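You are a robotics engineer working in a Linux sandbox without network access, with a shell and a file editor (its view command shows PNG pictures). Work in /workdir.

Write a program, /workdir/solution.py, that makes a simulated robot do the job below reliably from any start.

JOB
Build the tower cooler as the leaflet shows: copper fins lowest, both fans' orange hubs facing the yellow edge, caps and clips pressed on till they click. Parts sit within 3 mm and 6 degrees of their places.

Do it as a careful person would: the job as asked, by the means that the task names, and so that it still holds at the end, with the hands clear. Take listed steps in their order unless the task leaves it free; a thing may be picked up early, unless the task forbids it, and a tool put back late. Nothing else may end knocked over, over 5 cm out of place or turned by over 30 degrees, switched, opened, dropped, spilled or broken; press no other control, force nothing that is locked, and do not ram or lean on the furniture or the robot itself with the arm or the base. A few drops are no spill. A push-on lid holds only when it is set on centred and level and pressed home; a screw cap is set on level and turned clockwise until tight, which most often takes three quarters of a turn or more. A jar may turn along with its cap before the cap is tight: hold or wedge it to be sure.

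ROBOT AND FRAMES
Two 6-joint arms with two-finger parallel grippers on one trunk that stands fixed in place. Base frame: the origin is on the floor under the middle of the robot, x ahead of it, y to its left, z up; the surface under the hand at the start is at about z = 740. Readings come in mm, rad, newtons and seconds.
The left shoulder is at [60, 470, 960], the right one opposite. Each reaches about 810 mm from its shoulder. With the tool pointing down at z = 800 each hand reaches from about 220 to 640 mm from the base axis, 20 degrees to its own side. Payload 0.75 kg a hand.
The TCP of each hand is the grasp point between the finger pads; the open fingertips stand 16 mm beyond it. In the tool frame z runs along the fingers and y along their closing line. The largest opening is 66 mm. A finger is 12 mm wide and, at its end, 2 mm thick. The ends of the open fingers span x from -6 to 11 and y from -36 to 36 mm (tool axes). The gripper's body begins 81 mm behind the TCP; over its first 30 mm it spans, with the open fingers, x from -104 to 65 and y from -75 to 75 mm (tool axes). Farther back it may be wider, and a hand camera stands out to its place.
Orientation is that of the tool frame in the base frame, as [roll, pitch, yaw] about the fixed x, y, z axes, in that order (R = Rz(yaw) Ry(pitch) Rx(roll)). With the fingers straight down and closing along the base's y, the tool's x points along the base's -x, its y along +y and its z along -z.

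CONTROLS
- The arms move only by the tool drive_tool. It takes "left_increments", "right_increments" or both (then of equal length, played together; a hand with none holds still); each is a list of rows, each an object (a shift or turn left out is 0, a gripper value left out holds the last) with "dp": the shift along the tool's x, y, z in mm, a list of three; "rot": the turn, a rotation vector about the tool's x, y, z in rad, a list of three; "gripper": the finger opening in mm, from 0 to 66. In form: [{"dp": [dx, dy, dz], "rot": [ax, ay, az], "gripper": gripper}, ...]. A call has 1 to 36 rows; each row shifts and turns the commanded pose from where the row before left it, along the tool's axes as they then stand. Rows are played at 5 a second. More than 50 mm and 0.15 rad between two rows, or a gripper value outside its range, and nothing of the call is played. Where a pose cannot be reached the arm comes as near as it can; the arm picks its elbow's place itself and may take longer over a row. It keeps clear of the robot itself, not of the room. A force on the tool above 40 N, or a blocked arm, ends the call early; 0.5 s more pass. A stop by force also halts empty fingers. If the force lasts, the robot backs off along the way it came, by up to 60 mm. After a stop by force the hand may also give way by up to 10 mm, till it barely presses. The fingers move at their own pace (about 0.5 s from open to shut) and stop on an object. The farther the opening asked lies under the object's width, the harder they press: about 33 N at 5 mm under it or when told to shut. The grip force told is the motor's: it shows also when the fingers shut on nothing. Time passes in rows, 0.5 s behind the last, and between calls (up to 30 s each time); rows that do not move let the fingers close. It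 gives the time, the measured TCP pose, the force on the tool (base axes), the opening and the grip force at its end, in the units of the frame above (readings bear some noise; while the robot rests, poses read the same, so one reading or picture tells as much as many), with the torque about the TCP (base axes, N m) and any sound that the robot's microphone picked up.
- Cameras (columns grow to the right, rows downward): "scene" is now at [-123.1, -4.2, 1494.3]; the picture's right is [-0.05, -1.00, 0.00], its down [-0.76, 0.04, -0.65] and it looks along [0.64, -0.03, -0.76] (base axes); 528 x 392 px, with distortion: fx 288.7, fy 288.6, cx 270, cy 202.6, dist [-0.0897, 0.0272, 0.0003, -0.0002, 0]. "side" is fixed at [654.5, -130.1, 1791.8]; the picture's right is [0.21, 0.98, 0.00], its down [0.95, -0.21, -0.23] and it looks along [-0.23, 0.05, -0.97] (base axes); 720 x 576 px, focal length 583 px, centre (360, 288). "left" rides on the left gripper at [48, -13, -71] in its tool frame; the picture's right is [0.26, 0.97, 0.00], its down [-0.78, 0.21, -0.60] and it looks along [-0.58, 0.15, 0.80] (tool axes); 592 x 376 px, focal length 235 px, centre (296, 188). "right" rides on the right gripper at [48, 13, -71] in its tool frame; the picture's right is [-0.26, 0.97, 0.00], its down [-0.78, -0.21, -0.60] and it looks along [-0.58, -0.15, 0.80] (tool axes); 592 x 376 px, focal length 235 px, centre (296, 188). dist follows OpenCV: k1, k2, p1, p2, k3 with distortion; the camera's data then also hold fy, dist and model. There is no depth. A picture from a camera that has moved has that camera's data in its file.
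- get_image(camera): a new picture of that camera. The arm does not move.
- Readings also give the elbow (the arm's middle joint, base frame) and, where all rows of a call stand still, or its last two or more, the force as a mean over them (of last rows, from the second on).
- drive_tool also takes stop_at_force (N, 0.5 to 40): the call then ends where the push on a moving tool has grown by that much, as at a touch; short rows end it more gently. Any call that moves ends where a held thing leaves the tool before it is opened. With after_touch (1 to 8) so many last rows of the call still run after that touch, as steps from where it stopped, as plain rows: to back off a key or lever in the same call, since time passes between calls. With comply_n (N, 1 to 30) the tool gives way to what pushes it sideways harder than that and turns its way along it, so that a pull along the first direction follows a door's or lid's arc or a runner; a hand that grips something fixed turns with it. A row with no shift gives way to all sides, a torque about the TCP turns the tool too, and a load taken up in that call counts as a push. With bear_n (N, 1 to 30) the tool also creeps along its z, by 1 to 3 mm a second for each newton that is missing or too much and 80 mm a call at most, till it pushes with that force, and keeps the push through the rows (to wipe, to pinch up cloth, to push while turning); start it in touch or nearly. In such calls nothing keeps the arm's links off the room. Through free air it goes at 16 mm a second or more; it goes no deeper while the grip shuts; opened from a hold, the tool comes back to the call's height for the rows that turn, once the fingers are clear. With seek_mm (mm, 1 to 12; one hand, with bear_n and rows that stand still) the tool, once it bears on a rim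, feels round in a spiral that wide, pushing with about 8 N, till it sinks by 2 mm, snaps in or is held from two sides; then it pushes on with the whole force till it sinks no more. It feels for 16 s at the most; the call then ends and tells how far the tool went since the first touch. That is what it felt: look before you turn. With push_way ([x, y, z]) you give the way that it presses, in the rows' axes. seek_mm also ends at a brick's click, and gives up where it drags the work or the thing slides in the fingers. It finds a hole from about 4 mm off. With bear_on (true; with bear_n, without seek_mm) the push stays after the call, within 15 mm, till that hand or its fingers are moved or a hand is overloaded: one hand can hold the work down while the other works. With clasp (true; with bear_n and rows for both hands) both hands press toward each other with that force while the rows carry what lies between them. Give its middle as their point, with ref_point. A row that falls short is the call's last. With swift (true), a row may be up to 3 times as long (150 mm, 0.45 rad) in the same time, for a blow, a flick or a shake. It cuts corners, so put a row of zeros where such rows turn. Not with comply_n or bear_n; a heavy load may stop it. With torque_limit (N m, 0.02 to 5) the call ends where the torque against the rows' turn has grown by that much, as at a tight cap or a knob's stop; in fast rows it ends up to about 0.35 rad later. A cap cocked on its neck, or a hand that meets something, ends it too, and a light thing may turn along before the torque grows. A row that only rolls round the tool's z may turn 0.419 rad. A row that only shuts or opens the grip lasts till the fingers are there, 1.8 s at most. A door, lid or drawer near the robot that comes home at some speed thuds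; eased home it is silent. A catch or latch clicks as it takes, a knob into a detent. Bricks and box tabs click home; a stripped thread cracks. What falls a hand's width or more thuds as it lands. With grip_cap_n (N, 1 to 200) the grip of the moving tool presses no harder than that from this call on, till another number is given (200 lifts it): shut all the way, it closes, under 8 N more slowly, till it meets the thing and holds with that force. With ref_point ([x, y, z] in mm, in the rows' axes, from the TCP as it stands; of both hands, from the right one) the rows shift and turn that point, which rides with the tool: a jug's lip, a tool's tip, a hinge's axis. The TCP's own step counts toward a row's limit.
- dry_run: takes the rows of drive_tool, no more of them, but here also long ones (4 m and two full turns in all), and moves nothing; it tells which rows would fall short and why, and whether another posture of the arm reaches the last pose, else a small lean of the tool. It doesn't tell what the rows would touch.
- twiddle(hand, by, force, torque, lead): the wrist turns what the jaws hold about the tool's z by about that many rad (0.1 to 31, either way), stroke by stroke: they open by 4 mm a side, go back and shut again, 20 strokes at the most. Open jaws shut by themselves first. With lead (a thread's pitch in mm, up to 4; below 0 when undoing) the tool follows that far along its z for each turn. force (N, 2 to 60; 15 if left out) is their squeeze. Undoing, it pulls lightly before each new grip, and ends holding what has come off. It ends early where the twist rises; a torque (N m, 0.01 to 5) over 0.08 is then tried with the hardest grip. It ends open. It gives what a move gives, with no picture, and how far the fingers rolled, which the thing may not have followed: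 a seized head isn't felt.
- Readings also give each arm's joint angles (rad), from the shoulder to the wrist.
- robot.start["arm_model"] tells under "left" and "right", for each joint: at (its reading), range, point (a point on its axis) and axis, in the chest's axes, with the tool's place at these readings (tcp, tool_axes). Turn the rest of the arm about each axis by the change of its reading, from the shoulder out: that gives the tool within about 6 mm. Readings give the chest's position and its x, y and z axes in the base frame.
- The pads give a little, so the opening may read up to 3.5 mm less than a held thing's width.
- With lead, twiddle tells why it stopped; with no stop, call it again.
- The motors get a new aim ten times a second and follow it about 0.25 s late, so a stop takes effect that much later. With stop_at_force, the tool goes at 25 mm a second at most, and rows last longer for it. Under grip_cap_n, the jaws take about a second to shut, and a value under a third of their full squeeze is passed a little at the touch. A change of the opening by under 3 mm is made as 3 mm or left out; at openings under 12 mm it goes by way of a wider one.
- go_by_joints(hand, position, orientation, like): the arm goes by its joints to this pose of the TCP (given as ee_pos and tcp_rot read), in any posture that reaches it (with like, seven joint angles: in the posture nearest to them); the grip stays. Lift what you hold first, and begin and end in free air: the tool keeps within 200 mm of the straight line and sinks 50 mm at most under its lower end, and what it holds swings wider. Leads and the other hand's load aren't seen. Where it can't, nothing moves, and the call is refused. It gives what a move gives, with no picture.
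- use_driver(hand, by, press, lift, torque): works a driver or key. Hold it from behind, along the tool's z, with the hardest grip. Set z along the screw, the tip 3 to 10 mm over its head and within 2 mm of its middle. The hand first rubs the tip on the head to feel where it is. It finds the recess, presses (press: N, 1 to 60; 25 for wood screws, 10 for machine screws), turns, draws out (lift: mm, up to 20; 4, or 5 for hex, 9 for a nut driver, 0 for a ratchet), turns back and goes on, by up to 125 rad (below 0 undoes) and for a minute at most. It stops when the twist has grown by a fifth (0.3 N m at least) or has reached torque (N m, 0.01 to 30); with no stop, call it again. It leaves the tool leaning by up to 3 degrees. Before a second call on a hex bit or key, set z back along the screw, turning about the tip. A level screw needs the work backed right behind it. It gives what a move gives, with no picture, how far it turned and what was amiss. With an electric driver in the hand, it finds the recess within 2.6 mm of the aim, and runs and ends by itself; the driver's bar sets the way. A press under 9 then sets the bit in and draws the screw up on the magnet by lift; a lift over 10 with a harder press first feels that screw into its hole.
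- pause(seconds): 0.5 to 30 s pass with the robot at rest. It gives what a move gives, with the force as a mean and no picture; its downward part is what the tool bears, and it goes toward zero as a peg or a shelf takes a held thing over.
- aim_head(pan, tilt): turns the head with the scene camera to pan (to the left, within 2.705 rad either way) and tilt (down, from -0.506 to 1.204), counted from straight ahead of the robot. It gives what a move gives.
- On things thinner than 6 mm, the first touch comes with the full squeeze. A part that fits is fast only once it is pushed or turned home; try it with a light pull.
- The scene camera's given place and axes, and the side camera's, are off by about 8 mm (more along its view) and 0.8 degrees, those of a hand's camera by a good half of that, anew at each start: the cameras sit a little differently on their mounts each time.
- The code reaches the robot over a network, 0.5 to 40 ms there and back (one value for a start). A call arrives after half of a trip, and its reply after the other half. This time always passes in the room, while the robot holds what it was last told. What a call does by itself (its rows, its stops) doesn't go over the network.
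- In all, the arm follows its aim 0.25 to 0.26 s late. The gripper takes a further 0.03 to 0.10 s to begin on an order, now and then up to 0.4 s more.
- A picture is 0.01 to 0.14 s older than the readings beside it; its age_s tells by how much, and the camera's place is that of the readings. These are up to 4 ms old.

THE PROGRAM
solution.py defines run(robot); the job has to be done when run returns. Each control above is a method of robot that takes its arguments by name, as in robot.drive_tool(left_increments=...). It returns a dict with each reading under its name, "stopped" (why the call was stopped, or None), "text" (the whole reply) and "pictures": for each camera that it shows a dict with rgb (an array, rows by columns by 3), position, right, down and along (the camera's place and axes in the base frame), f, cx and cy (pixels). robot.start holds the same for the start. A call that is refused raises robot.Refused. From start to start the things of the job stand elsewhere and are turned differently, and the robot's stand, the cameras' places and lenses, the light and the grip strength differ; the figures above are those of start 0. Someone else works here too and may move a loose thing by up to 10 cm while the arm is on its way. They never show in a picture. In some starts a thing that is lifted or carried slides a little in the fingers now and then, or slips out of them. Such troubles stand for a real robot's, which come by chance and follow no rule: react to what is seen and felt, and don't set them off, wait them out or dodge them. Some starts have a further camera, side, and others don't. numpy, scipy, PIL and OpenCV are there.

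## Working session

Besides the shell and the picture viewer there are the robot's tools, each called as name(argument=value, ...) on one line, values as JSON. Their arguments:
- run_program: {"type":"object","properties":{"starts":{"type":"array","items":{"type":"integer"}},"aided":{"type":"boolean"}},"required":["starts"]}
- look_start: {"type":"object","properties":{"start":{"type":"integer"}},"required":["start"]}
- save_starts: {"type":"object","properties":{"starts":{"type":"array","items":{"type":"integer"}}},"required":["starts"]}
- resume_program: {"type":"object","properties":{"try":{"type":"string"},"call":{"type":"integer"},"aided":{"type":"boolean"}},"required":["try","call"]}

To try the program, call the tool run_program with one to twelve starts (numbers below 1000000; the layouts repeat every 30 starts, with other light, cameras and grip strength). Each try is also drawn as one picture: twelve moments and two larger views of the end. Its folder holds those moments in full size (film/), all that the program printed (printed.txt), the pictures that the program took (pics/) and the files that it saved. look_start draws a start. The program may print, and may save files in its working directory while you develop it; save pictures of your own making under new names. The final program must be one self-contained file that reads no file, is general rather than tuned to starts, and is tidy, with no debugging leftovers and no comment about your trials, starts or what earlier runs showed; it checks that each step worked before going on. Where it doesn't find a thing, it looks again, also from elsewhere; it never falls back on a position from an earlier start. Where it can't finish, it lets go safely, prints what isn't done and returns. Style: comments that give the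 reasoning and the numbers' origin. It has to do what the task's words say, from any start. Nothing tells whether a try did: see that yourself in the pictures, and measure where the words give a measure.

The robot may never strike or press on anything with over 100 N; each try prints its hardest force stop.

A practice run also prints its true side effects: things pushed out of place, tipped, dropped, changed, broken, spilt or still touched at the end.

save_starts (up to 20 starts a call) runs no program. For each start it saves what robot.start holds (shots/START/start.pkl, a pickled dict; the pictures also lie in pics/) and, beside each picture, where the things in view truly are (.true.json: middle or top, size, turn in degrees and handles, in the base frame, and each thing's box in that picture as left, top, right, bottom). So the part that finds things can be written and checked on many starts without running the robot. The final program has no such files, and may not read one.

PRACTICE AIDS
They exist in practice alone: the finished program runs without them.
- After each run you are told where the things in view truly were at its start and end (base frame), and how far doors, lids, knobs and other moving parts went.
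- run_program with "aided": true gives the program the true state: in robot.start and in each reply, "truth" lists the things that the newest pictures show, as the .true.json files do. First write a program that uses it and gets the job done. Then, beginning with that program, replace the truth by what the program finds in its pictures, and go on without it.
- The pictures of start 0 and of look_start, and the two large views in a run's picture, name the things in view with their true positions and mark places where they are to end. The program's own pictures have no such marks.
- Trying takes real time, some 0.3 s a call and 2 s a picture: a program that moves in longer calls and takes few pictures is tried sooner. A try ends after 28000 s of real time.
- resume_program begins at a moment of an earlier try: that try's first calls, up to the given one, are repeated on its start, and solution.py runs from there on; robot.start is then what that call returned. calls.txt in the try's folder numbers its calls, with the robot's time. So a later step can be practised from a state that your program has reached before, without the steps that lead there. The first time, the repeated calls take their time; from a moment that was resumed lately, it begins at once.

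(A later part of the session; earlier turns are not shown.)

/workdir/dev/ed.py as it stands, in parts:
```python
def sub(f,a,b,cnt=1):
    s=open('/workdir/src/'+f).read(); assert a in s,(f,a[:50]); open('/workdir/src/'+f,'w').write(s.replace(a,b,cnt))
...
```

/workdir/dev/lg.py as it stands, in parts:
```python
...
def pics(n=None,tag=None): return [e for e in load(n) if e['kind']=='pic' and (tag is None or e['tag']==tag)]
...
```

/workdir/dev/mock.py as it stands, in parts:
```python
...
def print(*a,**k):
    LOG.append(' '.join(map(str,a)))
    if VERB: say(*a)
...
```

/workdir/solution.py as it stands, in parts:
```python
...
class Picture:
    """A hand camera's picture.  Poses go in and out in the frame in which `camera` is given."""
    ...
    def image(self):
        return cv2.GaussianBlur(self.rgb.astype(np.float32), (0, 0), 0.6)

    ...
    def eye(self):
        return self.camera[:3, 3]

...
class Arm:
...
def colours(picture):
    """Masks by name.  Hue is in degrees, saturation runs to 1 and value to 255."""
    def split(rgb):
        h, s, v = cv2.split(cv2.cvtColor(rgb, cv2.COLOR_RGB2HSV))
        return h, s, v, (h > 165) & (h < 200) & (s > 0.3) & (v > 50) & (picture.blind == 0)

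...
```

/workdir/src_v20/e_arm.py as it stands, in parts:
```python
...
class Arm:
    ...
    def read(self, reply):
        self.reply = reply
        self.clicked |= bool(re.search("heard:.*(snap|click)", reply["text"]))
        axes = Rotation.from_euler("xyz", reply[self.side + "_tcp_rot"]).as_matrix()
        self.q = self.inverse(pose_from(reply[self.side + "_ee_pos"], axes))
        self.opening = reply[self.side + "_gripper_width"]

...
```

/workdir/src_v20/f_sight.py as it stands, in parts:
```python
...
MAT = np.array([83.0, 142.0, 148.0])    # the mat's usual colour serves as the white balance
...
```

```bash
cd /workdir && cat src/f_sight.py
```

```text
# ======================================================================================
# Sighting parts anywhere in a picture: colours propose, edges decide.
# ======================================================================================
MAT = np.array([83.0, 142.0, 148.0])    # the mat's usual colour serves as the white balance


@functools.lru_cache(1)
def colours(picture):
    """Masks by name.  Hue is in degrees, saturation runs to 1 and value to 255."""
    def split(rgb):
        h, s, v = cv2.split(cv2.cvtColor(rgb, cv2.COLOR_RGB2HSV))
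        return h, s, v, (h > 165) & (h < 200) & (s > 0.3) & (v > 50) & (picture.blind == 0)

    rgb = picture.image
    mat = split(rgb)[3]
    if mat.sum() > 1500:
        rgb = (rgb * MAT / np.median(rgb[mat], axis=0)).astype(np.float32)
    h, s, v, mat = split(rgb)
    warmth = (rgb[..., 0] - rgb[..., 2]) / (v + 1)
    copper = (h >= 11) & (h < 34) & (s > 0.38) & (v > 45)
    dark = (v < 55) | ((v < 110) & (s < 0.3))
    return {"mat": mat, "copper": copper, "dark": dark, "frame": dark | copper,
            "red": ((h > 340) | (h < 11)) & (s > 0.35) & (v > 45),
            "yellow": (h > 38) & (h < 75) & (s > 0.42) & (v > 110),
            "blue": (h > 208) & (h < 245) & (s > 0.42) & (v > 55),
            "grey": (v > 70) & (s < 0.25) & (warmth < 0.1), "pale": (v > 125) & (s < 0.25) & (warmth < 0.1)}


def ring(x, y, z):
    points = lattice(np.linspace(-x, x, 6), np.linspace(-y, y, 5), z)
    return points[(np.abs(points[:, 0]) == x) | (np.abs(points[:, 1]) == y)]


def plate_paint(colour):
    return [(colour, True, lattice((-34, -25, -8, 8, 25, 34), (-16, -5, 5, 16), PLATE)), (colour, False, ring(47, 29, 4))]


# For each kind: (colour, whether it must be there or must not, points in the part's frame).
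PAINT = {
    "copper": plate_paint("copper"), "aluminium": plate_paint("pale"), "cover": plate_paint("blue"),
    "cradle": [("pale", True, lattice((-38, -10, 10, 38), (-45, -18, 18, 45), 17)), ("pale", False, ring(53, 60, 11))],
    "core": [("copper", True, lattice((-32, 0, 32), (-13, 13), BLOCK_TOP)),
             ("yellow", True, lattice(np.linspace(-54, 54, 7), -51.5, 16)),
             ("dark", True, lattice((-57, 57), (-38, 34, 47), 16))],
    "fan": [("frame", True, np.vstack([lattice((-35, -18, 0, 18, 35), (-8, 8), 78), lattice((-35, 35), (-8, 8), (4, 14, 66))])),
            ("frame", False, np.vstack([ring(46, 18, 82), ring(46, 18, 0)]))],
    "clip": [("red", True, np.vstack([lattice(0, np.linspace(-47, 47, 7), 20), lattice(0, 0, (4, 8, 12))])),
             ("red", False, np.vstack([lattice(0, (-45, -25, 0, 25, 45), 33), lattice(0, (-30, -18, 18, 30), 6)]))]}
# How each kind is found lying: packs lie on pegs in a tray, a clip on its side, where the
# socket props it up by 6 degrees.  Each is (pose, turn after which it looks the same).
RESTS = {"copper": (shift(z=TABLE + 15), np.pi), "aluminium": (shift(z=TABLE + 15), np.pi),
         "cover": (shift(z=TABLE), np.pi), "cradle": (shift(z=TABLE), np.pi), "core": (shift(z=TABLE), 2 * np.pi),
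         "fan": (shift(z=TABLE), np.pi), "clip": (shift(z=TABLE + 10) @ turn(y=96 * DEG), 2 * np.pi)}
# And how else it may lie after a fall.
LEANING = [(turn(x=40 * DEG), 2 * np.pi), (turn(y=40 * DEG), 2 * np.pi)]
TUMBLES = {"fan": [(turn(x=90 * DEG), np.pi / 2), LEANING[0]], "clip": [(np.eye(4), np.pi), (turn(y=np.pi), np.pi)],
           "cradle": [(turn(x=np.pi), np.pi), (turn(x=90 * DEG), 2 * np.pi), (turn(y=90 * DEG), 2 * np.pi), *LEANING],
           **dict.fromkeys(PLATES, [(turn(x=90 * DEG), np.pi), *LEANING])}
Lie = collections.namedtuple("Lie", "rest period paint")
# The least share of edges and agreement of colours at which a sighting is believed.
PROOF = {"core": (0.66, 0.7), "cradle": (0.73, 0.72), "copper": (0.76, 0.8), "aluminium": (0.75, 0.82),
         "cover": (0.75, 0.8), "fan": (0.65, 0.7), "clip": (0.64, 0.82)}
BENCH = lattice(np.arange(170, 800, 4), np.arange(-640, 520, 4), 0)


def painted(picture, patches, pose, slides=np.zeros((1, 3))):
    """For each slide of the pose, how well each patch agrees; what is out of sight counts half."""
    scores = []
    for colour, wanted, points in patches:
        pixels = picture.project(carry(pose, points) + slides[:, None])
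        scores.append(np.where(picture.shows(pixels), picture.at(colours(picture)[colour], pixels) == wanted, 0.5).mean(1))
    return np.array(scores)


def lies_of(kind):
    """The ways in which a part can lie, the usual one first."""
    lies, inside = [Lie(*RESTS[kind], PAINT[kind])], PAINT[kind][0]
    for axes, period in TUMBLES.get(kind, ()):
        x, y, z = np.ptp(corners_of(kind, axes), axis=0) / 2
        rest = shift(*(TABLE + z) * UP - centre_of(kind, axes)) @ axes
        around = np.vstack([ring(x + 6, y + 6, height) for height in (TABLE, TABLE + 2 * z)])
        lies.append(Lie(rest, period, [inside, (inside[0], False, carry(inv(rest), around))]))
    return lies


def proposals(picture, lie, least, places):
    """Poses at these places at which the colours look like a part that lies this way, best first."""
    (colour, _, points), found = lie.paint[0], []
    pixels = picture.project(places + (0, 0, carry(lie.rest, points)[:, 2].max()))
    seeds = places[picture.shows(pixels) & picture.at(cv2.dilate(colours(picture)[colour].astype(np.uint8), np.ones((3, 3))) > 0, pixels)]
    for yaw in np.arange(0, lie.period - 0.01, 10 * DEG):
        pose = turn(z=yaw) @ lie.rest
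        middle = shift(*-carry(pose, points).mean(0)[:2]) @ pose
        slides = seeds[painted(picture, [(colour, True, points[::3])], middle, seeds)[0] > 0.65]
        scores = painted(picture, lie.paint, middle, slides)
        good = (scores[0] > 0.7) & (scores.min(0) > 0.45) & (scores.mean(0) > least)
        found += [(score, slide, middle) for score, slide in zip(scores.mean(0)[good], slides[good])]
    found.sort(key=lambda item: -item[0])
    kept = []
    for score, slide, middle in found:
        if len(kept) < 7 and all(norm(slide - other) > 24 for other, _ in kept):
            kept.append((slide, shift(*slide) @ middle))
    return [pose for _, pose in kept]


def turned(pose, angle, about=(0, 0, 0)):
    """The pose turned about the vertical through one of its points."""
    pivot = carry(pose, about)
    return shift(*pivot) @ turn(z=angle) @ shift(*-pivot) @ pose


def convincing(picture, kind, fit):
    """Whether enough of a part's edges were found.  Seen edge-on, a plate would match any straight edge."""
    facing = unit(carry(inv(fit.pose), picture.eye))[2]
    if kind == "cradle" and facing > 0:     # seams on its underside look like the pockets' rims, but only pockets have shadows
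        pixels = picture.project(carry(fit.pose, lattice(np.linspace(-41, 41, 21), np.linspace(-48, 48, 25), 22)))
        grey = picture.at(picture.image, pixels[picture.shows(pixels)]).sum(1)
        if len(grey) > 30 and np.percentile(grey, 15) > 0.82 * np.percentile(grey, 85):
            return False
    return fit.share > PROOF[kind][0] and (kind not in PLATES or abs(facing) > 0.2)


def sighted(picture, kind, lie, tumbled=False, places=BENCH):
    """Fits for the parts of a kind that the picture shows well.  What has tumbled may lie higher
    or lower than it should, or lean on something."""
    shape, least_paint, found = SHAPES[kind], PROOF[kind][1], []
    spread, tilts = (8, 15, 8, 0.15, 0.15, 0.15) if kind == "clip" else (15, 15, 8, 0.03, 0.03, 0.15), [(0, 0)]
    if tumbled:
        spread, least_paint = (15, 15, 15, 0.25, 0.25, 0.25), least_paint - 0.08
        tilts += [(0.3, 0), (-0.3, 0), (0, 0.25), (0, -0.25)]
    for pose in proposals(picture, lie, least_paint - 0.04, places):
        pivot = pose @ inv(lie.rest) @ shift(*centre_of(kind, lie.rest))
        starts = [pivot @ turn(*tilt, a * DEG) @ inv(pivot) @ pose for a in (-8, 0, 8) for tilt in tilts]
        fit = picture.find(shape, starts, 7, spread, keep=1 + len(tilts))
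        if tumbled:
            fit = picture.fit(shape, fit.pose, spread)
        in_view = fit.seen / picture.edges_of(shape, fit.pose, whole=True)[:, 13].sum()
        if convincing(picture, kind, fit) and in_view > 0.55 and painted(picture, lie.paint, fit.pose).mean() > least_paint:
            found.append(fit)
    return found


def distinct(fits, place):
    """The fits, best first, less those whose place(pose) is that of a better one."""
    fits = sorted(fits, key=lambda fit: -fit.merit)
    return [fit for k, fit in enumerate(fits) if all(norm(place(fit.pose) - place(better.pose)) > 22 for better in fits[:k])]


def parts_in(picture):
    """(kind, fit) for all that lies as usual."""
    return ([(kind, fit) for kind in PROOF for fit in distinct(sighted(picture, kind, lies_of(kind)[0]), lambda pose: pose[:3, 3])]
            + [("cap", fit) for fit in caps_in(picture)])


def colour_votes(pictures, kind, points, others):
    """For each point in space, from -0.5 to 1, how well the pictures agree that a part of this kind is there.
    Where one of the other things (shape, pose) appears, a picture says little."""
    votes = 0
    for picture in pictures:
        pixels, masks = picture.project(points), colours(picture)
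        known = np.bitwise_or.reduce([picture.outline(shape, pose, 2) for shape, pose in others])
        vote = np.where(masks[PAINT[kind][0][0]], 1 - 0.6 * known, np.where(masks["mat"], -2, known - 1.0))
        votes = votes + picture.shows(pixels) * picture.at(vote, pixels) / len(pictures)
    votes[points[:, 2] < TABLE - 3] = -1
    for shape, pose in others:
        near = np.flatnonzero(norm(points[:, :2] - pose[:2, 3], axis=1) < 90)
        votes[near[shape.depth(carry(inv(pose), points[near])) > 2]] = -1
    return np.maximum(votes, -0.5)


def carved(pictures, kind, place, others):
    """A few poses within 180 mm of a place, at any slant, at which a part fills the space that has its colour in all
    the pictures, and has none of that space around its rim.  Space is cut into cubes of 6 mm for this."""
    low, size = np.r_[place[:2] - 180, TABLE - 12], np.array([61, 61, 34])
    votes = colour_votes(pictures, kind, low + 6.0 * np.indices(size).reshape(3, -1).T, others).reshape(size)
    centre, half = centre_of(kind, np.eye(4)), np.ptp(corners_of(kind, np.eye(4)), axis=0) / 2
    thin, five = half.argmin(), np.linspace(-1, 1, 5)
    inside = PAINT[kind][0][2] - centre if kind == "clip" else half * lattice(*((-0.5, 0.5) if k == thin else 0.88 * five for k in range(3)))
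    rim = lattice(*(0 if k == thin else five for k in range(3)))
    rim = (half + 9) * rim[np.abs(rim).max(1) == 1]
    weights = np.r_[np.full(len(inside), 1 / len(inside)), np.full(len(rim), -0.5 / len(rim))]
    flat, around = [turn(y=np.pi / 2), turn(x=np.pi / 2), np.eye(4)][thin], np.arange(0, 360, 15)
    turns = [turn(z=a * DEG) @ turn(x=b * DEG) @ turn(z=c * DEG) @ flat for a, b, c in lattice(around, around[:7], around) if b or not a]
    padded = np.pad(votes, 16, constant_values=-0.5)
    strides = np.array(padded.strides) // padded.itemsize
    steps = np.rint([carry(T, np.vstack([inside, rim])) / 6 for T in turns]).astype(int) @ strides
    density, found, kept = gaussian_filter(np.maximum(votes, 0), 2), [], []
    for _ in range(3):
        peak = np.unravel_index(density.argmax(), size)
        density[tuple(slice(max(k - 5, 0), k + 6) for k in peak)] = 0
        for cell in np.clip(peak + lattice(*[range(-2, 3)] * 3).astype(int), 0, size - 1):
            scores = padded.ravel()[steps + (cell + 16) @ strides] @ weights
            found += [(scores[k], shift(*low + 6 * cell) @ turns[k]) for k in np.argsort(-scores)[:6]]
    for _, pose in sorted(found, key=lambda item: -item[0]):
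        if len(kept) < 5 and all(cKDTree(carry(other, rim)).query(carry(pose, rim))[0].max() > 16 for other in kept):
            kept.append(pose)
    return [pose @ shift(*-centre) for pose in kept]


def caps_in(picture, grounds=()):
    """Fits for the pale blobs of a cap's size, on the bench or on one of the grounds (shape, pose).
    Each pins down only the line of sight."""
    masks = colours(picture)
    # In a fan's shadow a cap is not pale, but still a small grey island in the mat.
    _, islands, stats, _ = cv2.connectedComponentsWithStats((~masks["mat"]).astype(np.uint8))
    shaded = (stats[islands, cv2.CC_STAT_AREA] < 700) & masks["grey"]
    _, labels, stats, middles = cv2.connectedComponentsWithStats((masks["pale"] | shaded).astype(np.uint8))
    found = []
    for i in np.flatnonzero(stats[1:, cv2.CC_STAT_AREA] > 10) + 1:
        x, y, w, h, _ = stats[i]
        blob = binary_fill_holes(np.pad(labels[y:y + h, x:x + w] == i, 1))      # upside down, a cap shows its dark hole
        area, place = blob.sum(), picture.on_plane(middles[i], TABLE + 12)
        for shape, pose in grounds:
            ray = np.linspace(picture.eye, place, 200)
            hits = ray[shape.depth(carry(inv(pose), ray - 10 * UP)) > 0]
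            place = hits[0] if len(hits) else place
        sight = place - picture.eye
        scale = sight @ picture.camera[:3, 2] / picture.focal                 # mm per pixel
        size = area * scale ** 2 * (unit(sight) @ picture.camera[:3, 2])      # a cap shows 113 to 180 square mm
        radius = cv2.distanceTransform(blob.astype(np.uint8), cv2.DIST_L2, 5).max() * scale
        if (65 < size < 300 and radius > 3.8 and area > 0.5 * w * h and picture.shows(np.array([[x, y], [x + w, y + h]])).all()
                and (place[:2] > BENCH[0, :2]).all() and (place[:2] < BENCH[-1, :2]).all()):
            info = np.zeros((6, 6))
            info[:3, :3] = (np.eye(3) - np.outer(unit(sight), unit(sight))) / (1.0 + scale) ** 2
            found.append(Fit(shift(*place - 10 * UP), info, 0.8, 1.0))
    return found


def tilt_of(pose):
    """Degrees: 0 for what is upright, 90 for what lies on its side, 180 for what is upside down."""
    return 90 * round(lean(pose) / (90 * DEG))


def cap_at(place, tilt, yaw=0.0):
    """The pose of a cap with its middle at this place."""
    return shift(*place) @ turn(z=yaw) @ turn(y=tilt * DEG) @ shift(z=-6)


def on_mat(kind, tilt):
    """How a part rests on the mat, upright or with this tilt."""
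    if kind == "cap":
        return cap_at((0, 0, TABLE + 6), tilt)
    return shift(z=TABLE + 7.7) @ turn(y=96 * DEG) if kind == "clip" and tilt else shift(z=TABLE)


def grounded(kind, pose):
    """The pose with the lowest face square on the mat, if it is within 15 degrees and 8 mm of that; else None."""
    up = pose[2, :3]
    square = pose @ turn(*np.cross(np.sign(up) * (np.abs(up) > np.cos(15 * DEG)), up))
    square = shift(*(centre_of(kind, pose) - centre_of(kind, square))[:2], TABLE - corners_of(kind, square)[:, 2].min()) @ square
    near = np.abs(up).max() > np.cos(15 * DEG) and abs(centre_of(kind, square) - centre_of(kind, pose))[2] < 8
    return square if near and kind != "clip" else None


def cap_merit(picture, fit):
    """From above, a cap on its side is nearly a square.  But its highlights run along its
    axis, and its open end is dark."""
    pose, eye = fit.pose, carry(inv(fit.pose), picture.eye) - (0, 0, 6)
    facing = unit(eye)[2]
    grey = picture.image.sum(2)
    side = carry(pose, 6 * unit(eye * (1, 1, 0)) + lattice((-2, 0, 2), (-2, 0, 2), (3, 5, 7, 9)))
    axis = unit(picture.project(side[0] + pose[:3, 2]) - picture.project(side[0]))
    slopes = np.stack([picture.at(slope, picture.project(side)).sum(1) for slope in picture.slopes], 1)
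    stripes = 1 - 2 * ((slopes @ axis) ** 2).sum() / ((slopes ** 2).sum() + 1) if abs(facing) < 0.7 else 0.0
    end = 12.3 * (facing > 0)
    centre = picture.at(grey, picture.project(carry(pose, lattice((-1, 1), (-1, 1), end)))).mean()
    rim = picture.at(grey, picture.project(carry(pose, np.c_[circle(0, 0, 4.4), np.full(20, end)]))).mean()
    hole = np.clip((0.85 - centre / (rim + 1)) / 0.15, -1, 1) if abs(facing) > 0.4 else 0.0
    return fit.share + 0.12 * min(stripes, 0.3) - 0.1 * np.sign(facing) * hole


def cap_near(picture, expected, reach):
    """Fits of a cap near the expected one, however it lies.  So small a thing tells its distance badly,
    so there is one for each height that it may rest at: as expected, on the mat, or on a plate 8 mm thick."""
    shape, place, fits = SHAPES["cap"], carry(expected, (0, 0, 6)), []
    yaw = heading(expected, 1) - np.pi / 2
    for tilt, turns in ((0, 1), (180, 1), (90, 12)):
        spread = (8, 8, 8, 0.3 if tilt == 90 else 0.01, 0.01, 0.01)
        for pose in picture.search(shape, [cap_at(place, tilt, yaw + k * np.pi / 6) for k in range(turns)], reach, keep=1 + turns):
            fits.append(picture.fit(shape, pose, spread, (2.5, 1.5, 1.2)))
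    fit = max(fits, key=lambda fit: cap_merit(picture, fit) + 0.06 * (fit.pose[:3, 2] @ expected[:3, 2] > 0.8))
    pixel, tilt, yaw = picture.project(carry(fit.pose, (0, 0, 6))), tilt_of(fit.pose), heading(fit.pose, 1) - np.pi / 2
    spread = (0.3, 5, 5, 0.1, 0.01, 0.01) if tilt == 90 else (5, 5, 0.3, 0.01, 0.01, 0.01)
    fits = [picture.fit(shape, cap_at(picture.on_plane(pixel, z), tilt, yaw), spread, (1.5, 1.2)) for z in (place[2], TABLE + 6, TABLE + 14)]
    print("   heights", [round(fit.share, 2) for fit in fits], round(place[2] - TABLE - 6))
    return fits


def hub_vote(picture, pose, screens):
    """Positive if this fan's orange hub is on its -y face, negative if on the other; 0 if the
    picture cannot tell."""
    eye = carry(inv(pose), picture.eye) - (0, 0, 40)
    side = np.sign(eye[1])
    facing = (abs(eye[1]) - 12.5) / norm(eye)
    points = carry(pose, lattice((-5, 0, 5), 12 * side, (35, 40, 45)))
    pixels = picture.project(points)
    hidden = any(shape.hides(carry(inv(T), picture.eye), carry(inv(T), points)).any() for shape, T in screens)
    if facing < 0.15 or hidden or not picture.shows(pixels).all():
        return 0.0
    orange = picture.at(colours(picture)["copper"], pixels).mean()
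    return -side * facing * (2 * orange - 0.5)
```

```bash
cd /workdir && cat dev/pics.py; ls runs/093_start354/pics | head -12; python dev/pics.py 093 354 13 14 15 16 17 18 19 20 21 2>&1 | tail -3
```

```text
# dev/pics.py RUN START name name ... -> v/pics.png (3 columns)
import sys, cv2, numpy as np, glob
d='/workdir/runs/%03d_start%s/pics/'%(int(sys.argv[1]),sys.argv[2])
ims=[]
for n in sys.argv[3:]:
    f=glob.glob(d+'%03d_*.png'%int(n))[0]
    im=cv2.resize(cv2.imread(f),(592,376)); cv2.putText(im,f.split('/')[-1],(5,20),0,0.6,(0,255,255),2); ims.append(im)
while len(ims)%3: ims.append(ims[0]*0)
cv2.imwrite('/workdir/v/pics.png',np.vstack([np.hstack(ims[i:i+3]) for i in range(0,len(ims),3)]))
000_left.json
000_left.png
000_right.json
000_right.png
000_scene.json
000_scene.png
000_side.json
000_side.png
003_left.json
003_left.png
005_left.json
005_left.png
    f=glob.glob(d+'%03d_*.png'%int(n))[0]
      ~~~~~~~~~~~~~~~~~~~~~~~~~~~~~~~~^^^
IndexError: list index out of range
```

```bash
cd /workdir && ls runs/093_start354/pics/*.png | xargs -n1 basename | head -70 | tr '\n' ' '
```

```text
000_left.png 000_right.png 000_scene.png 000_side.png 003_left.png 005_left.png 008_left.png 011_right.png 013_right.png 016_right.png 020_right.png 022_right.png 024_right.png 027_right.png 029_right.png 032_right.png 034_right.png 036_right.png 039_right.png 041_right.png 044_right.png 048_left.png 050_left.png 053_left.png 055_left.png 058_left.png 061_left.png 063_left.png 066_left.png 068_left.png 071_left.png 075_right.png 077_right.png 081_left.png 084_left.png 086_left.png 089_left.png 091_left.png 094_left.png 096_left.png 099_left.png 1000_right.png 1002_right.png 1006_left.png 1008_left.png 1010_left.png 1012_left.png 1014_left.png 1016_left.png 1019_right.png 101_left.png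 1021_right.png 1023_right.png 1025_right.png 1027_right.png 1029_right.png 1031_right.png 1033_right.png 1035_right.png 1037_right.png 1039_right.png 1041_right.png 1043_right.png 1045_right.png 1047_right.png 1049_right.png 104_left.png 1053_left.png 1055_left.png 1057_left.png xargs: basename: terminated by signal 13
```

```bash
cd /workdir && python dev/pics.py 093 354 48 50 53 55 58 61 63 66 68 2>&1 | tail -3
```

```text
(no output)
```

View /workdir/v/pics.png

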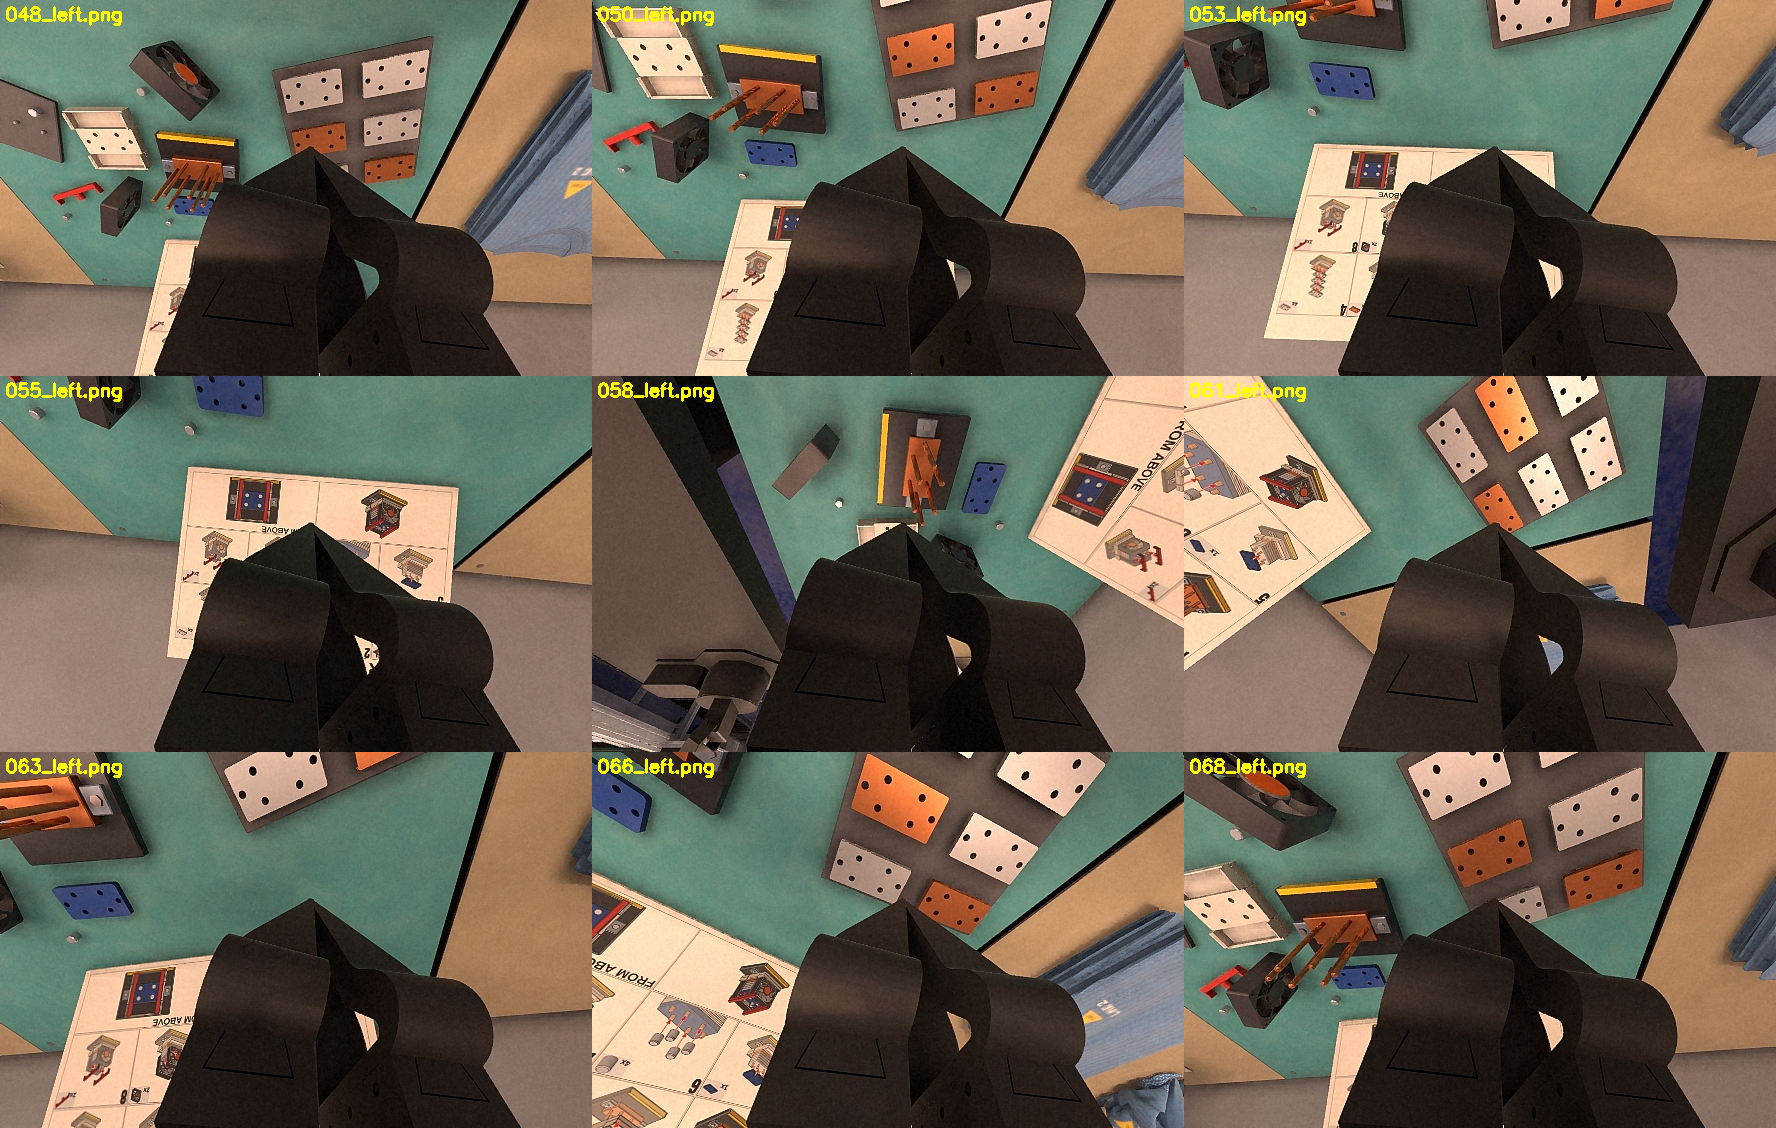

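```bash
cd /workdir && cat > dev/masks.py <<'EOF'
# dev/masks.py RUN START n n ... -> v/pics.png : picture | balanced | masks
import sys, glob, json, importlib.util, cv2, numpy as np
spec=importlib.util.spec_from_file_location('sol','/workdir/solution.py'); S=importlib.util.module_from_spec(spec); spec.loader.exec_module(S)
d='/workdir/runs/%03d_start%s/pics/'%(int(sys.argv[1]),sys.argv[2])
rows=[]
for n in sys.argv[3:]:
    f=glob.glob(d+'%03d_*.png'%int(n))[0]
    rgb=cv2.imread(f)[...,::-1].copy()
    p=S.Picture({'rgb':rgb,'f':235,'cx':296,'cy':188},np.eye(4))
    m=S.colours(p)
    h,s,v=cv2.split(cv2.cvtColor(p.image,cv2.COLOR_RGB2HSV))
    raw=(h>165)&(h<200)&(s>0.3)&(v>50)
    loose=(h>130)&(h<215)&(s>0.2)&(v>50)
    print(n,'raw mat px',raw.sum(),'loose',loose.sum(),'median',np.median(p.image[loose],axis=0).round(),'hue',np.percentile(h[loose],[5,50,95]).round(),'sat',np.percentile(s[loose],[5,50,95]).round(2), 'gain',(S.MAT/np.median(p.image[raw],axis=0)).round(2) if raw.sum()>1500 else None)
    out=np.zeros_like(rgb)
    for k,c in (('mat',(0,120,120)),('dark',(60,60,60)),('grey',(140,140,140)),('pale',(255,255,255)),('copper',(230,120,30)),('red',(255,0,0)),('yellow',(255,255,0)),('blue',(0,0,255))):
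        out[m[k]]=c
    rows.append(np.hstack([rgb,out])[...,::-1])
cv2.imwrite('/workdir/v/pics.png',np.vstack(rows))
EOF
python dev/masks.py 093 354 48 50 61 68 2>&1 | tail; python dev/masks.py 093 354 20 22 24 53 55 58 63 66 | tail -8;  python dev/masks.py 093 354 48 61 68 >/dev/null
```

```text
48 raw mat px 6 loose 61508 median [101. 137. 119.] hue [141. 149. 156.] sat [0.21 0.25 0.3 ] gain None
50 raw mat px 30 loose 51865 median [100. 139. 120.] hue [142. 151. 157.] sat [0.22 0.27 0.31] gain None
61 raw mat px 3 loose 34728 median [ 95. 130. 113.] hue [142. 150. 155.] sat [0.22 0.27 0.31] gain None
68 raw mat px 16 loose 49652 median [ 92. 127. 110.] hue [142. 150. 156.] sat [0.22 0.26 0.31] gain None
20 raw mat px 59547 loose 61279 median [ 84. 140. 135.] hue [172. 175. 178.] sat [0.35 0.4  0.44] gain [0.98 1.01 1.09]
22 raw mat px 46201 loose 48242 median [ 80. 136. 132.] hue [171. 175. 178.] sat [0.33 0.4  0.45] gain [1.04 1.04 1.12]
24 raw mat px 58758 loose 60313 median [ 71. 124. 120.] hue [172. 175. 179.] sat [0.35 0.42 0.46] gain [1.17 1.15 1.23]
53 raw mat px 29 loose 60141 median [101. 140. 121.] hue [143. 151. 156.] sat [0.22 0.27 0.31] gain None
55 raw mat px 11 loose 61337 median [ 93. 130. 112.] hue [145. 152. 157.] sat [0.24 0.28 0.31] gain None
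58 raw mat px 27 loose 44308 median [ 97. 133. 115.] hue [140. 148. 155.] sat [0.21 0.26 0.31] gain None
63 raw mat px 27 loose 69651 median [ 90. 124. 107.] hue [142. 150. 155.] sat [0.22 0.27 0.31] gain None
66 raw mat px 35 loose 48877 median [ 96. 131. 114.] hue [144. 150. 155.] sat [0.23 0.27 0.3 ] gain None
```

View /workdir/v/pics.png

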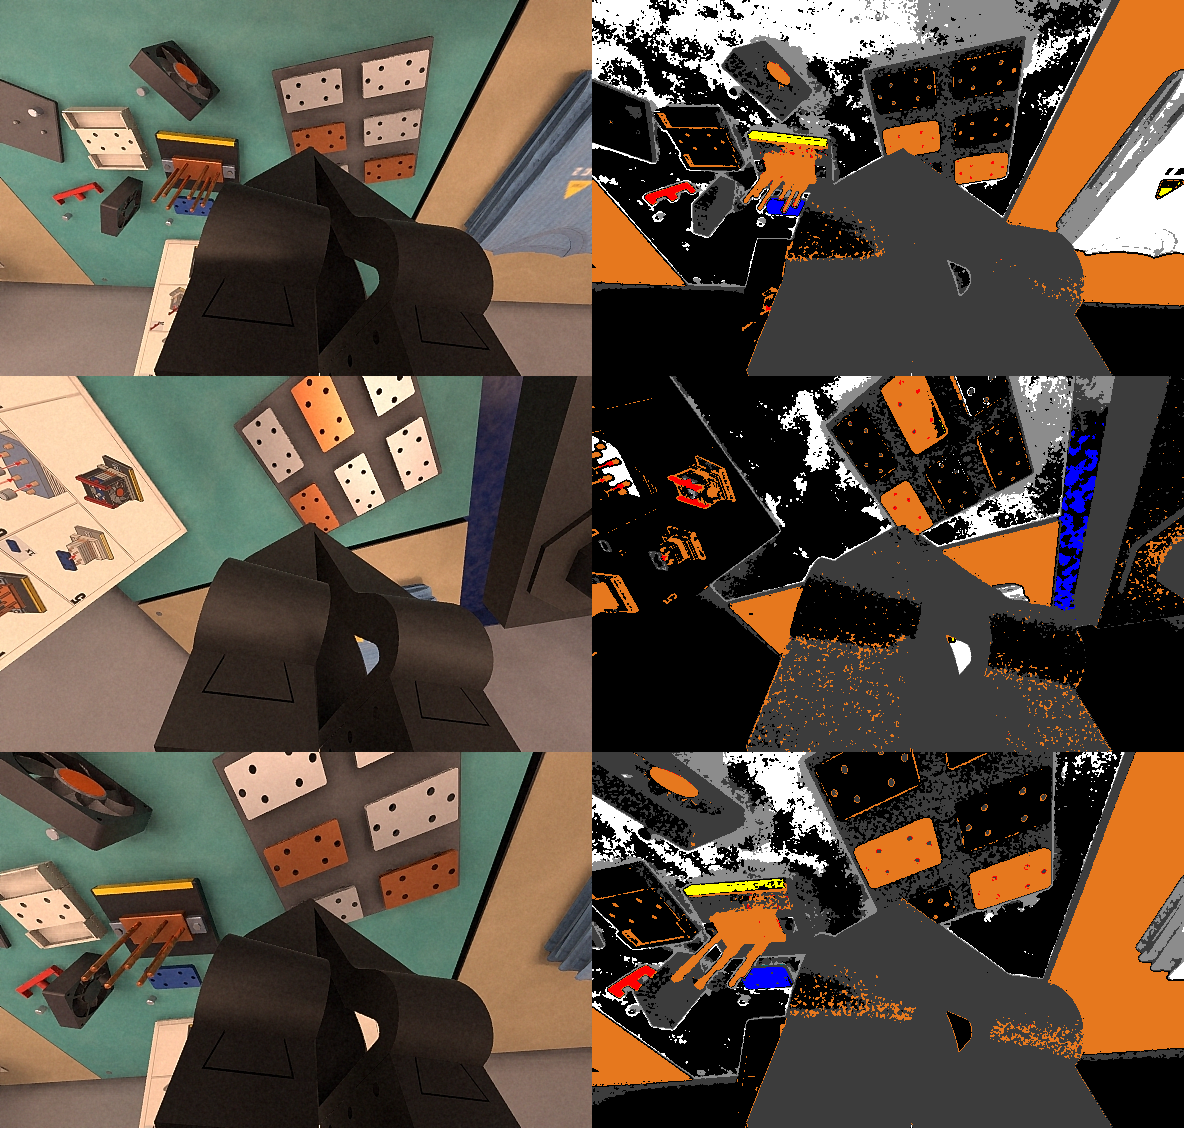

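```bash
cd /workdir && cat > dev/casts.py <<'EOF'
import glob, re, cv2, numpy as np, pickle
seen={}
for d in sorted(glob.glob('/workdir/runs/*_start*')):
    s=int(d.split('start')[1])
    for side in ('left','right'):
        f=d+'/pics/000_%s.png'%side
        if (s,side) in seen: continue
        im=cv2.imread(f)
        if im is None: continue
        rgb=cv2.GaussianBlur(im[...,::-1].astype(np.float32),(0,0),1.0)+2
        u,w=np.log(rgb[...,1]/rgb[...,0]),np.log(rgb[...,2]/rgb[...,1])
        m=(u-w>0.27)&(u-w<0.9)&(u>0.1)&(rgb[...,1]>50)
        if m.sum()<3000: print(s,side,'few',m.sum()); continue
        c=np.median(rgb[m]-2,axis=0); h,sat,v=cv2.cvtColor(c[None,None].astype(np.float32),cv2.COLOR_RGB2HSV)[0,0]
        seen[s,side]=(h,sat,v,np.median(u[m]),np.median(w[m]),m.sum())
a=np.array(list(seen.values())); k=list(seen)
print(len(a))
np.set_printoptions(precision=2,suppress=True,linewidth=150)
for i,n in enumerate('h s v u w n'.split()): print(n,np.percentile(a[:,i],[0,1,5,25,50,75,95,99,100]))
print('u-w',np.percentile(a[:,3]-a[:,4],[0,1,5,25,50,75,95,99,100]))
for i in list(np.argsort(a[:,0])[:12])+list(np.argsort(a[:,0])[-8:]): print(k[i],a[i])
print('low sat');
for i in list(np.argsort(a[:,1])[:8]): print(k[i],a[i])
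print('low v / high v');
for i in list(np.argsort(a[:,2])[:5])+list(np.argsort(a[:,2])[-5:]): print(k[i],a[i])
pickle.dump(seen,open('/workdir/v/casts.pkl','wb'))
EOF
python dev/casts.py 2>&1 | tail -60 | cut -c1-150
```

```text
576
h [149.24 169.76 176.1  181.52 184.42 186.48 190.42 192.85 194.23]
s [0.26 0.36 0.39 0.42 0.44 0.46 0.5  0.52 0.54]
v [104.6  109.05 117.81 131.9  142.01 153.56 176.58 189.62 219.74]
u [0.29 0.44 0.47 0.51 0.53 0.55 0.59 0.62 0.65]
w [-0.14 -0.07 -0.03  0.01  0.03  0.05  0.09  0.11  0.13]
n [ 9756.   36075.25 45730.5  52847.75 57404.5  62382.25 70442.5  76457.5  87207.  ]
u-w [0.42 0.43 0.45 0.48 0.5  0.52 0.55 0.57 0.65]
(354, 'left') [  149.24     0.26   124.46     0.29    -0.14 55740.  ]
(132, 'right') [ 163.21    0.41  125.32    0.52   -0.12 9756.  ]
(123, 'right') [  164.6      0.41   118.34     0.52    -0.09 14526.  ]
(310, 'right') [  165.61     0.42   132.73     0.51    -0.1  60287.  ]
(452, 'left') [  167.92     0.39   122.23     0.47    -0.08 68472.  ]
(57, 'right') [  169.17     0.37   151.2      0.45    -0.07 48573.  ]
(320, 'left') [  169.96     0.35   128.02     0.42    -0.06 52847.  ]
(145, 'right') [  171.43     0.36   135.7      0.42    -0.05 56021.  ]
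(461, 'left') [  172.45     0.4    119.71     0.49    -0.05 60712.  ]
(159, 'right') [  173.39     0.39   122.1      0.47    -0.05 54929.  ]
(137, 'left') [  173.48     0.37   154.28     0.46    -0.04 59173.  ]
(107, 'left') [  173.66     0.4    143.77     0.5     -0.04 57809.  ]
(344, 'right') [  192.31     0.51   152.2      0.56     0.11 55783.  ]
(460, 'right') [  192.84     0.5    172.94     0.55     0.11 45708.  ]
(92, 'right') [  192.9      0.52   143.42     0.59     0.11 56571.  ]
(163, 'right') [  192.95     0.52   131.21     0.6      0.11 46005.  ]
(456, 'right') [  193.04     0.51   181.08     0.58     0.12 60656.  ]
(141, 'right') [  193.06     0.51   152.51     0.57     0.11 62180.  ]
(109, 'right') [  193.43     0.5    176.88     0.55     0.12 49763.  ]
(456, 'left') [  194.23     0.53   185.15     0.6      0.13 54275.  ]
low sat
(354, 'left') [  149.24     0.26   124.46     0.29    -0.14 55740.  ]
(124, 'left') [  175.5      0.34   149.32     0.41    -0.03 52201.  ]
(77, 'right') [  177.34     0.35   166.65     0.41    -0.02 52965.  ]
(320, 'left') [  169.96     0.35   128.02     0.42    -0.06 52847.  ]
(145, 'right') [  171.43     0.36   135.7      0.42    -0.05 56021.  ]
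(428, 'left') [  177.16     0.36   121.67     0.44    -0.02 62570.  ]
(57, 'right') [  169.17     0.37   151.2      0.45    -0.07 48573.  ]
(159, 'left') [  179.46     0.37   146.11     0.45    -0.   85181.  ]
low v / high v
(335, 'right') [  185.96     0.47   104.6      0.58     0.05 52623.  ]
(452, 'right') [  176.84     0.41   104.86     0.51    -0.02 56362.  ]
(443, 'left') [  180.93     0.42   106.46     0.52     0.01 59921.  ]
(93, 'right') [  176.43     0.42   107.11     0.52    -0.11 14661.  ]
(87, 'right') [  181.94     0.43   107.47     0.52     0.01 49015.  ]
(432, 'right') [  183.27     0.4    193.74     0.47     0.02 66878.  ]
(44, 'left') [  186.23     0.42   200.69     0.49     0.04 46126.  ]
(1, 'left') [  185.23     0.45   203.16     0.54     0.04 60182.  ]
(106, 'right') [  186.32     0.41   215.1      0.47     0.04 50363.  ]
(30, 'left') [  189.92     0.44   219.74     0.49     0.08 56234.  ]
```

```bash
cd /workdir && python - <<'EOF'
exec(open('/workdir/dev/ed.py').read())
sub('f_sight.py','''    def split(rgb):
        h, s, v = cv2.split(cv2.cvtColor(rgb, cv2.COLOR_RGB2HSV))
        return h, s, v, (h > 165) & (h < 200) & (s > 0.3) & (v > 50) & (picture.blind == 0)

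    rgb = picture.image
    mat = split(rgb)[3]
    if mat.sum() > 1500:
        rgb = (rgb * MAT / np.median(rgb[mat], axis=0)).astype(np.float32)
    h, s, v, mat = split(rgb)
    warmth''','''    # A warm or a cool cast trades red for blue, but leaves the mat's green as far above their mean.
    rgb, (red, green, blue) = picture.image, cv2.split(picture.image + 2)
    excess = green ** 2 / (red * blue)
    mat = (excess > 1.3) & (excess < 2.5) & (green > 1.1 * red) & (green > 50) & (picture.blind == 0)
    if mat.sum() > 1500:
        gain = MAT / np.median(rgb[mat], axis=0)
        rgb = np.minimum(rgb * gain, 255 * gain.min()).astype(np.float32)       # what is blown out stays white
    h, s, v = cv2.split(cv2.cvtColor(rgb, cv2.COLOR_RGB2HSV))
    mat = (h > 165) & (h < 200) & (s > 0.3) & (v > 50) & (picture.blind == 0)
    warmth''')
EOF
./mk.sh && python dev/masks.py 093 354 48 61 68 | cut -c1-100
```

```text
48 raw mat px 6 loose 61508 median [101. 137. 119.] hue [141. 149. 156.] sat [0.21 0.25 0.3 ] gain N
61 raw mat px 3 loose 34728 median [ 95. 130. 113.] hue [142. 150. 155.] sat [0.22 0.27 0.31] gain N
68 raw mat px 16 loose 49652 median [ 92. 127. 110.] hue [142. 150. 156.] sat [0.22 0.26 0.31] gain 
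```

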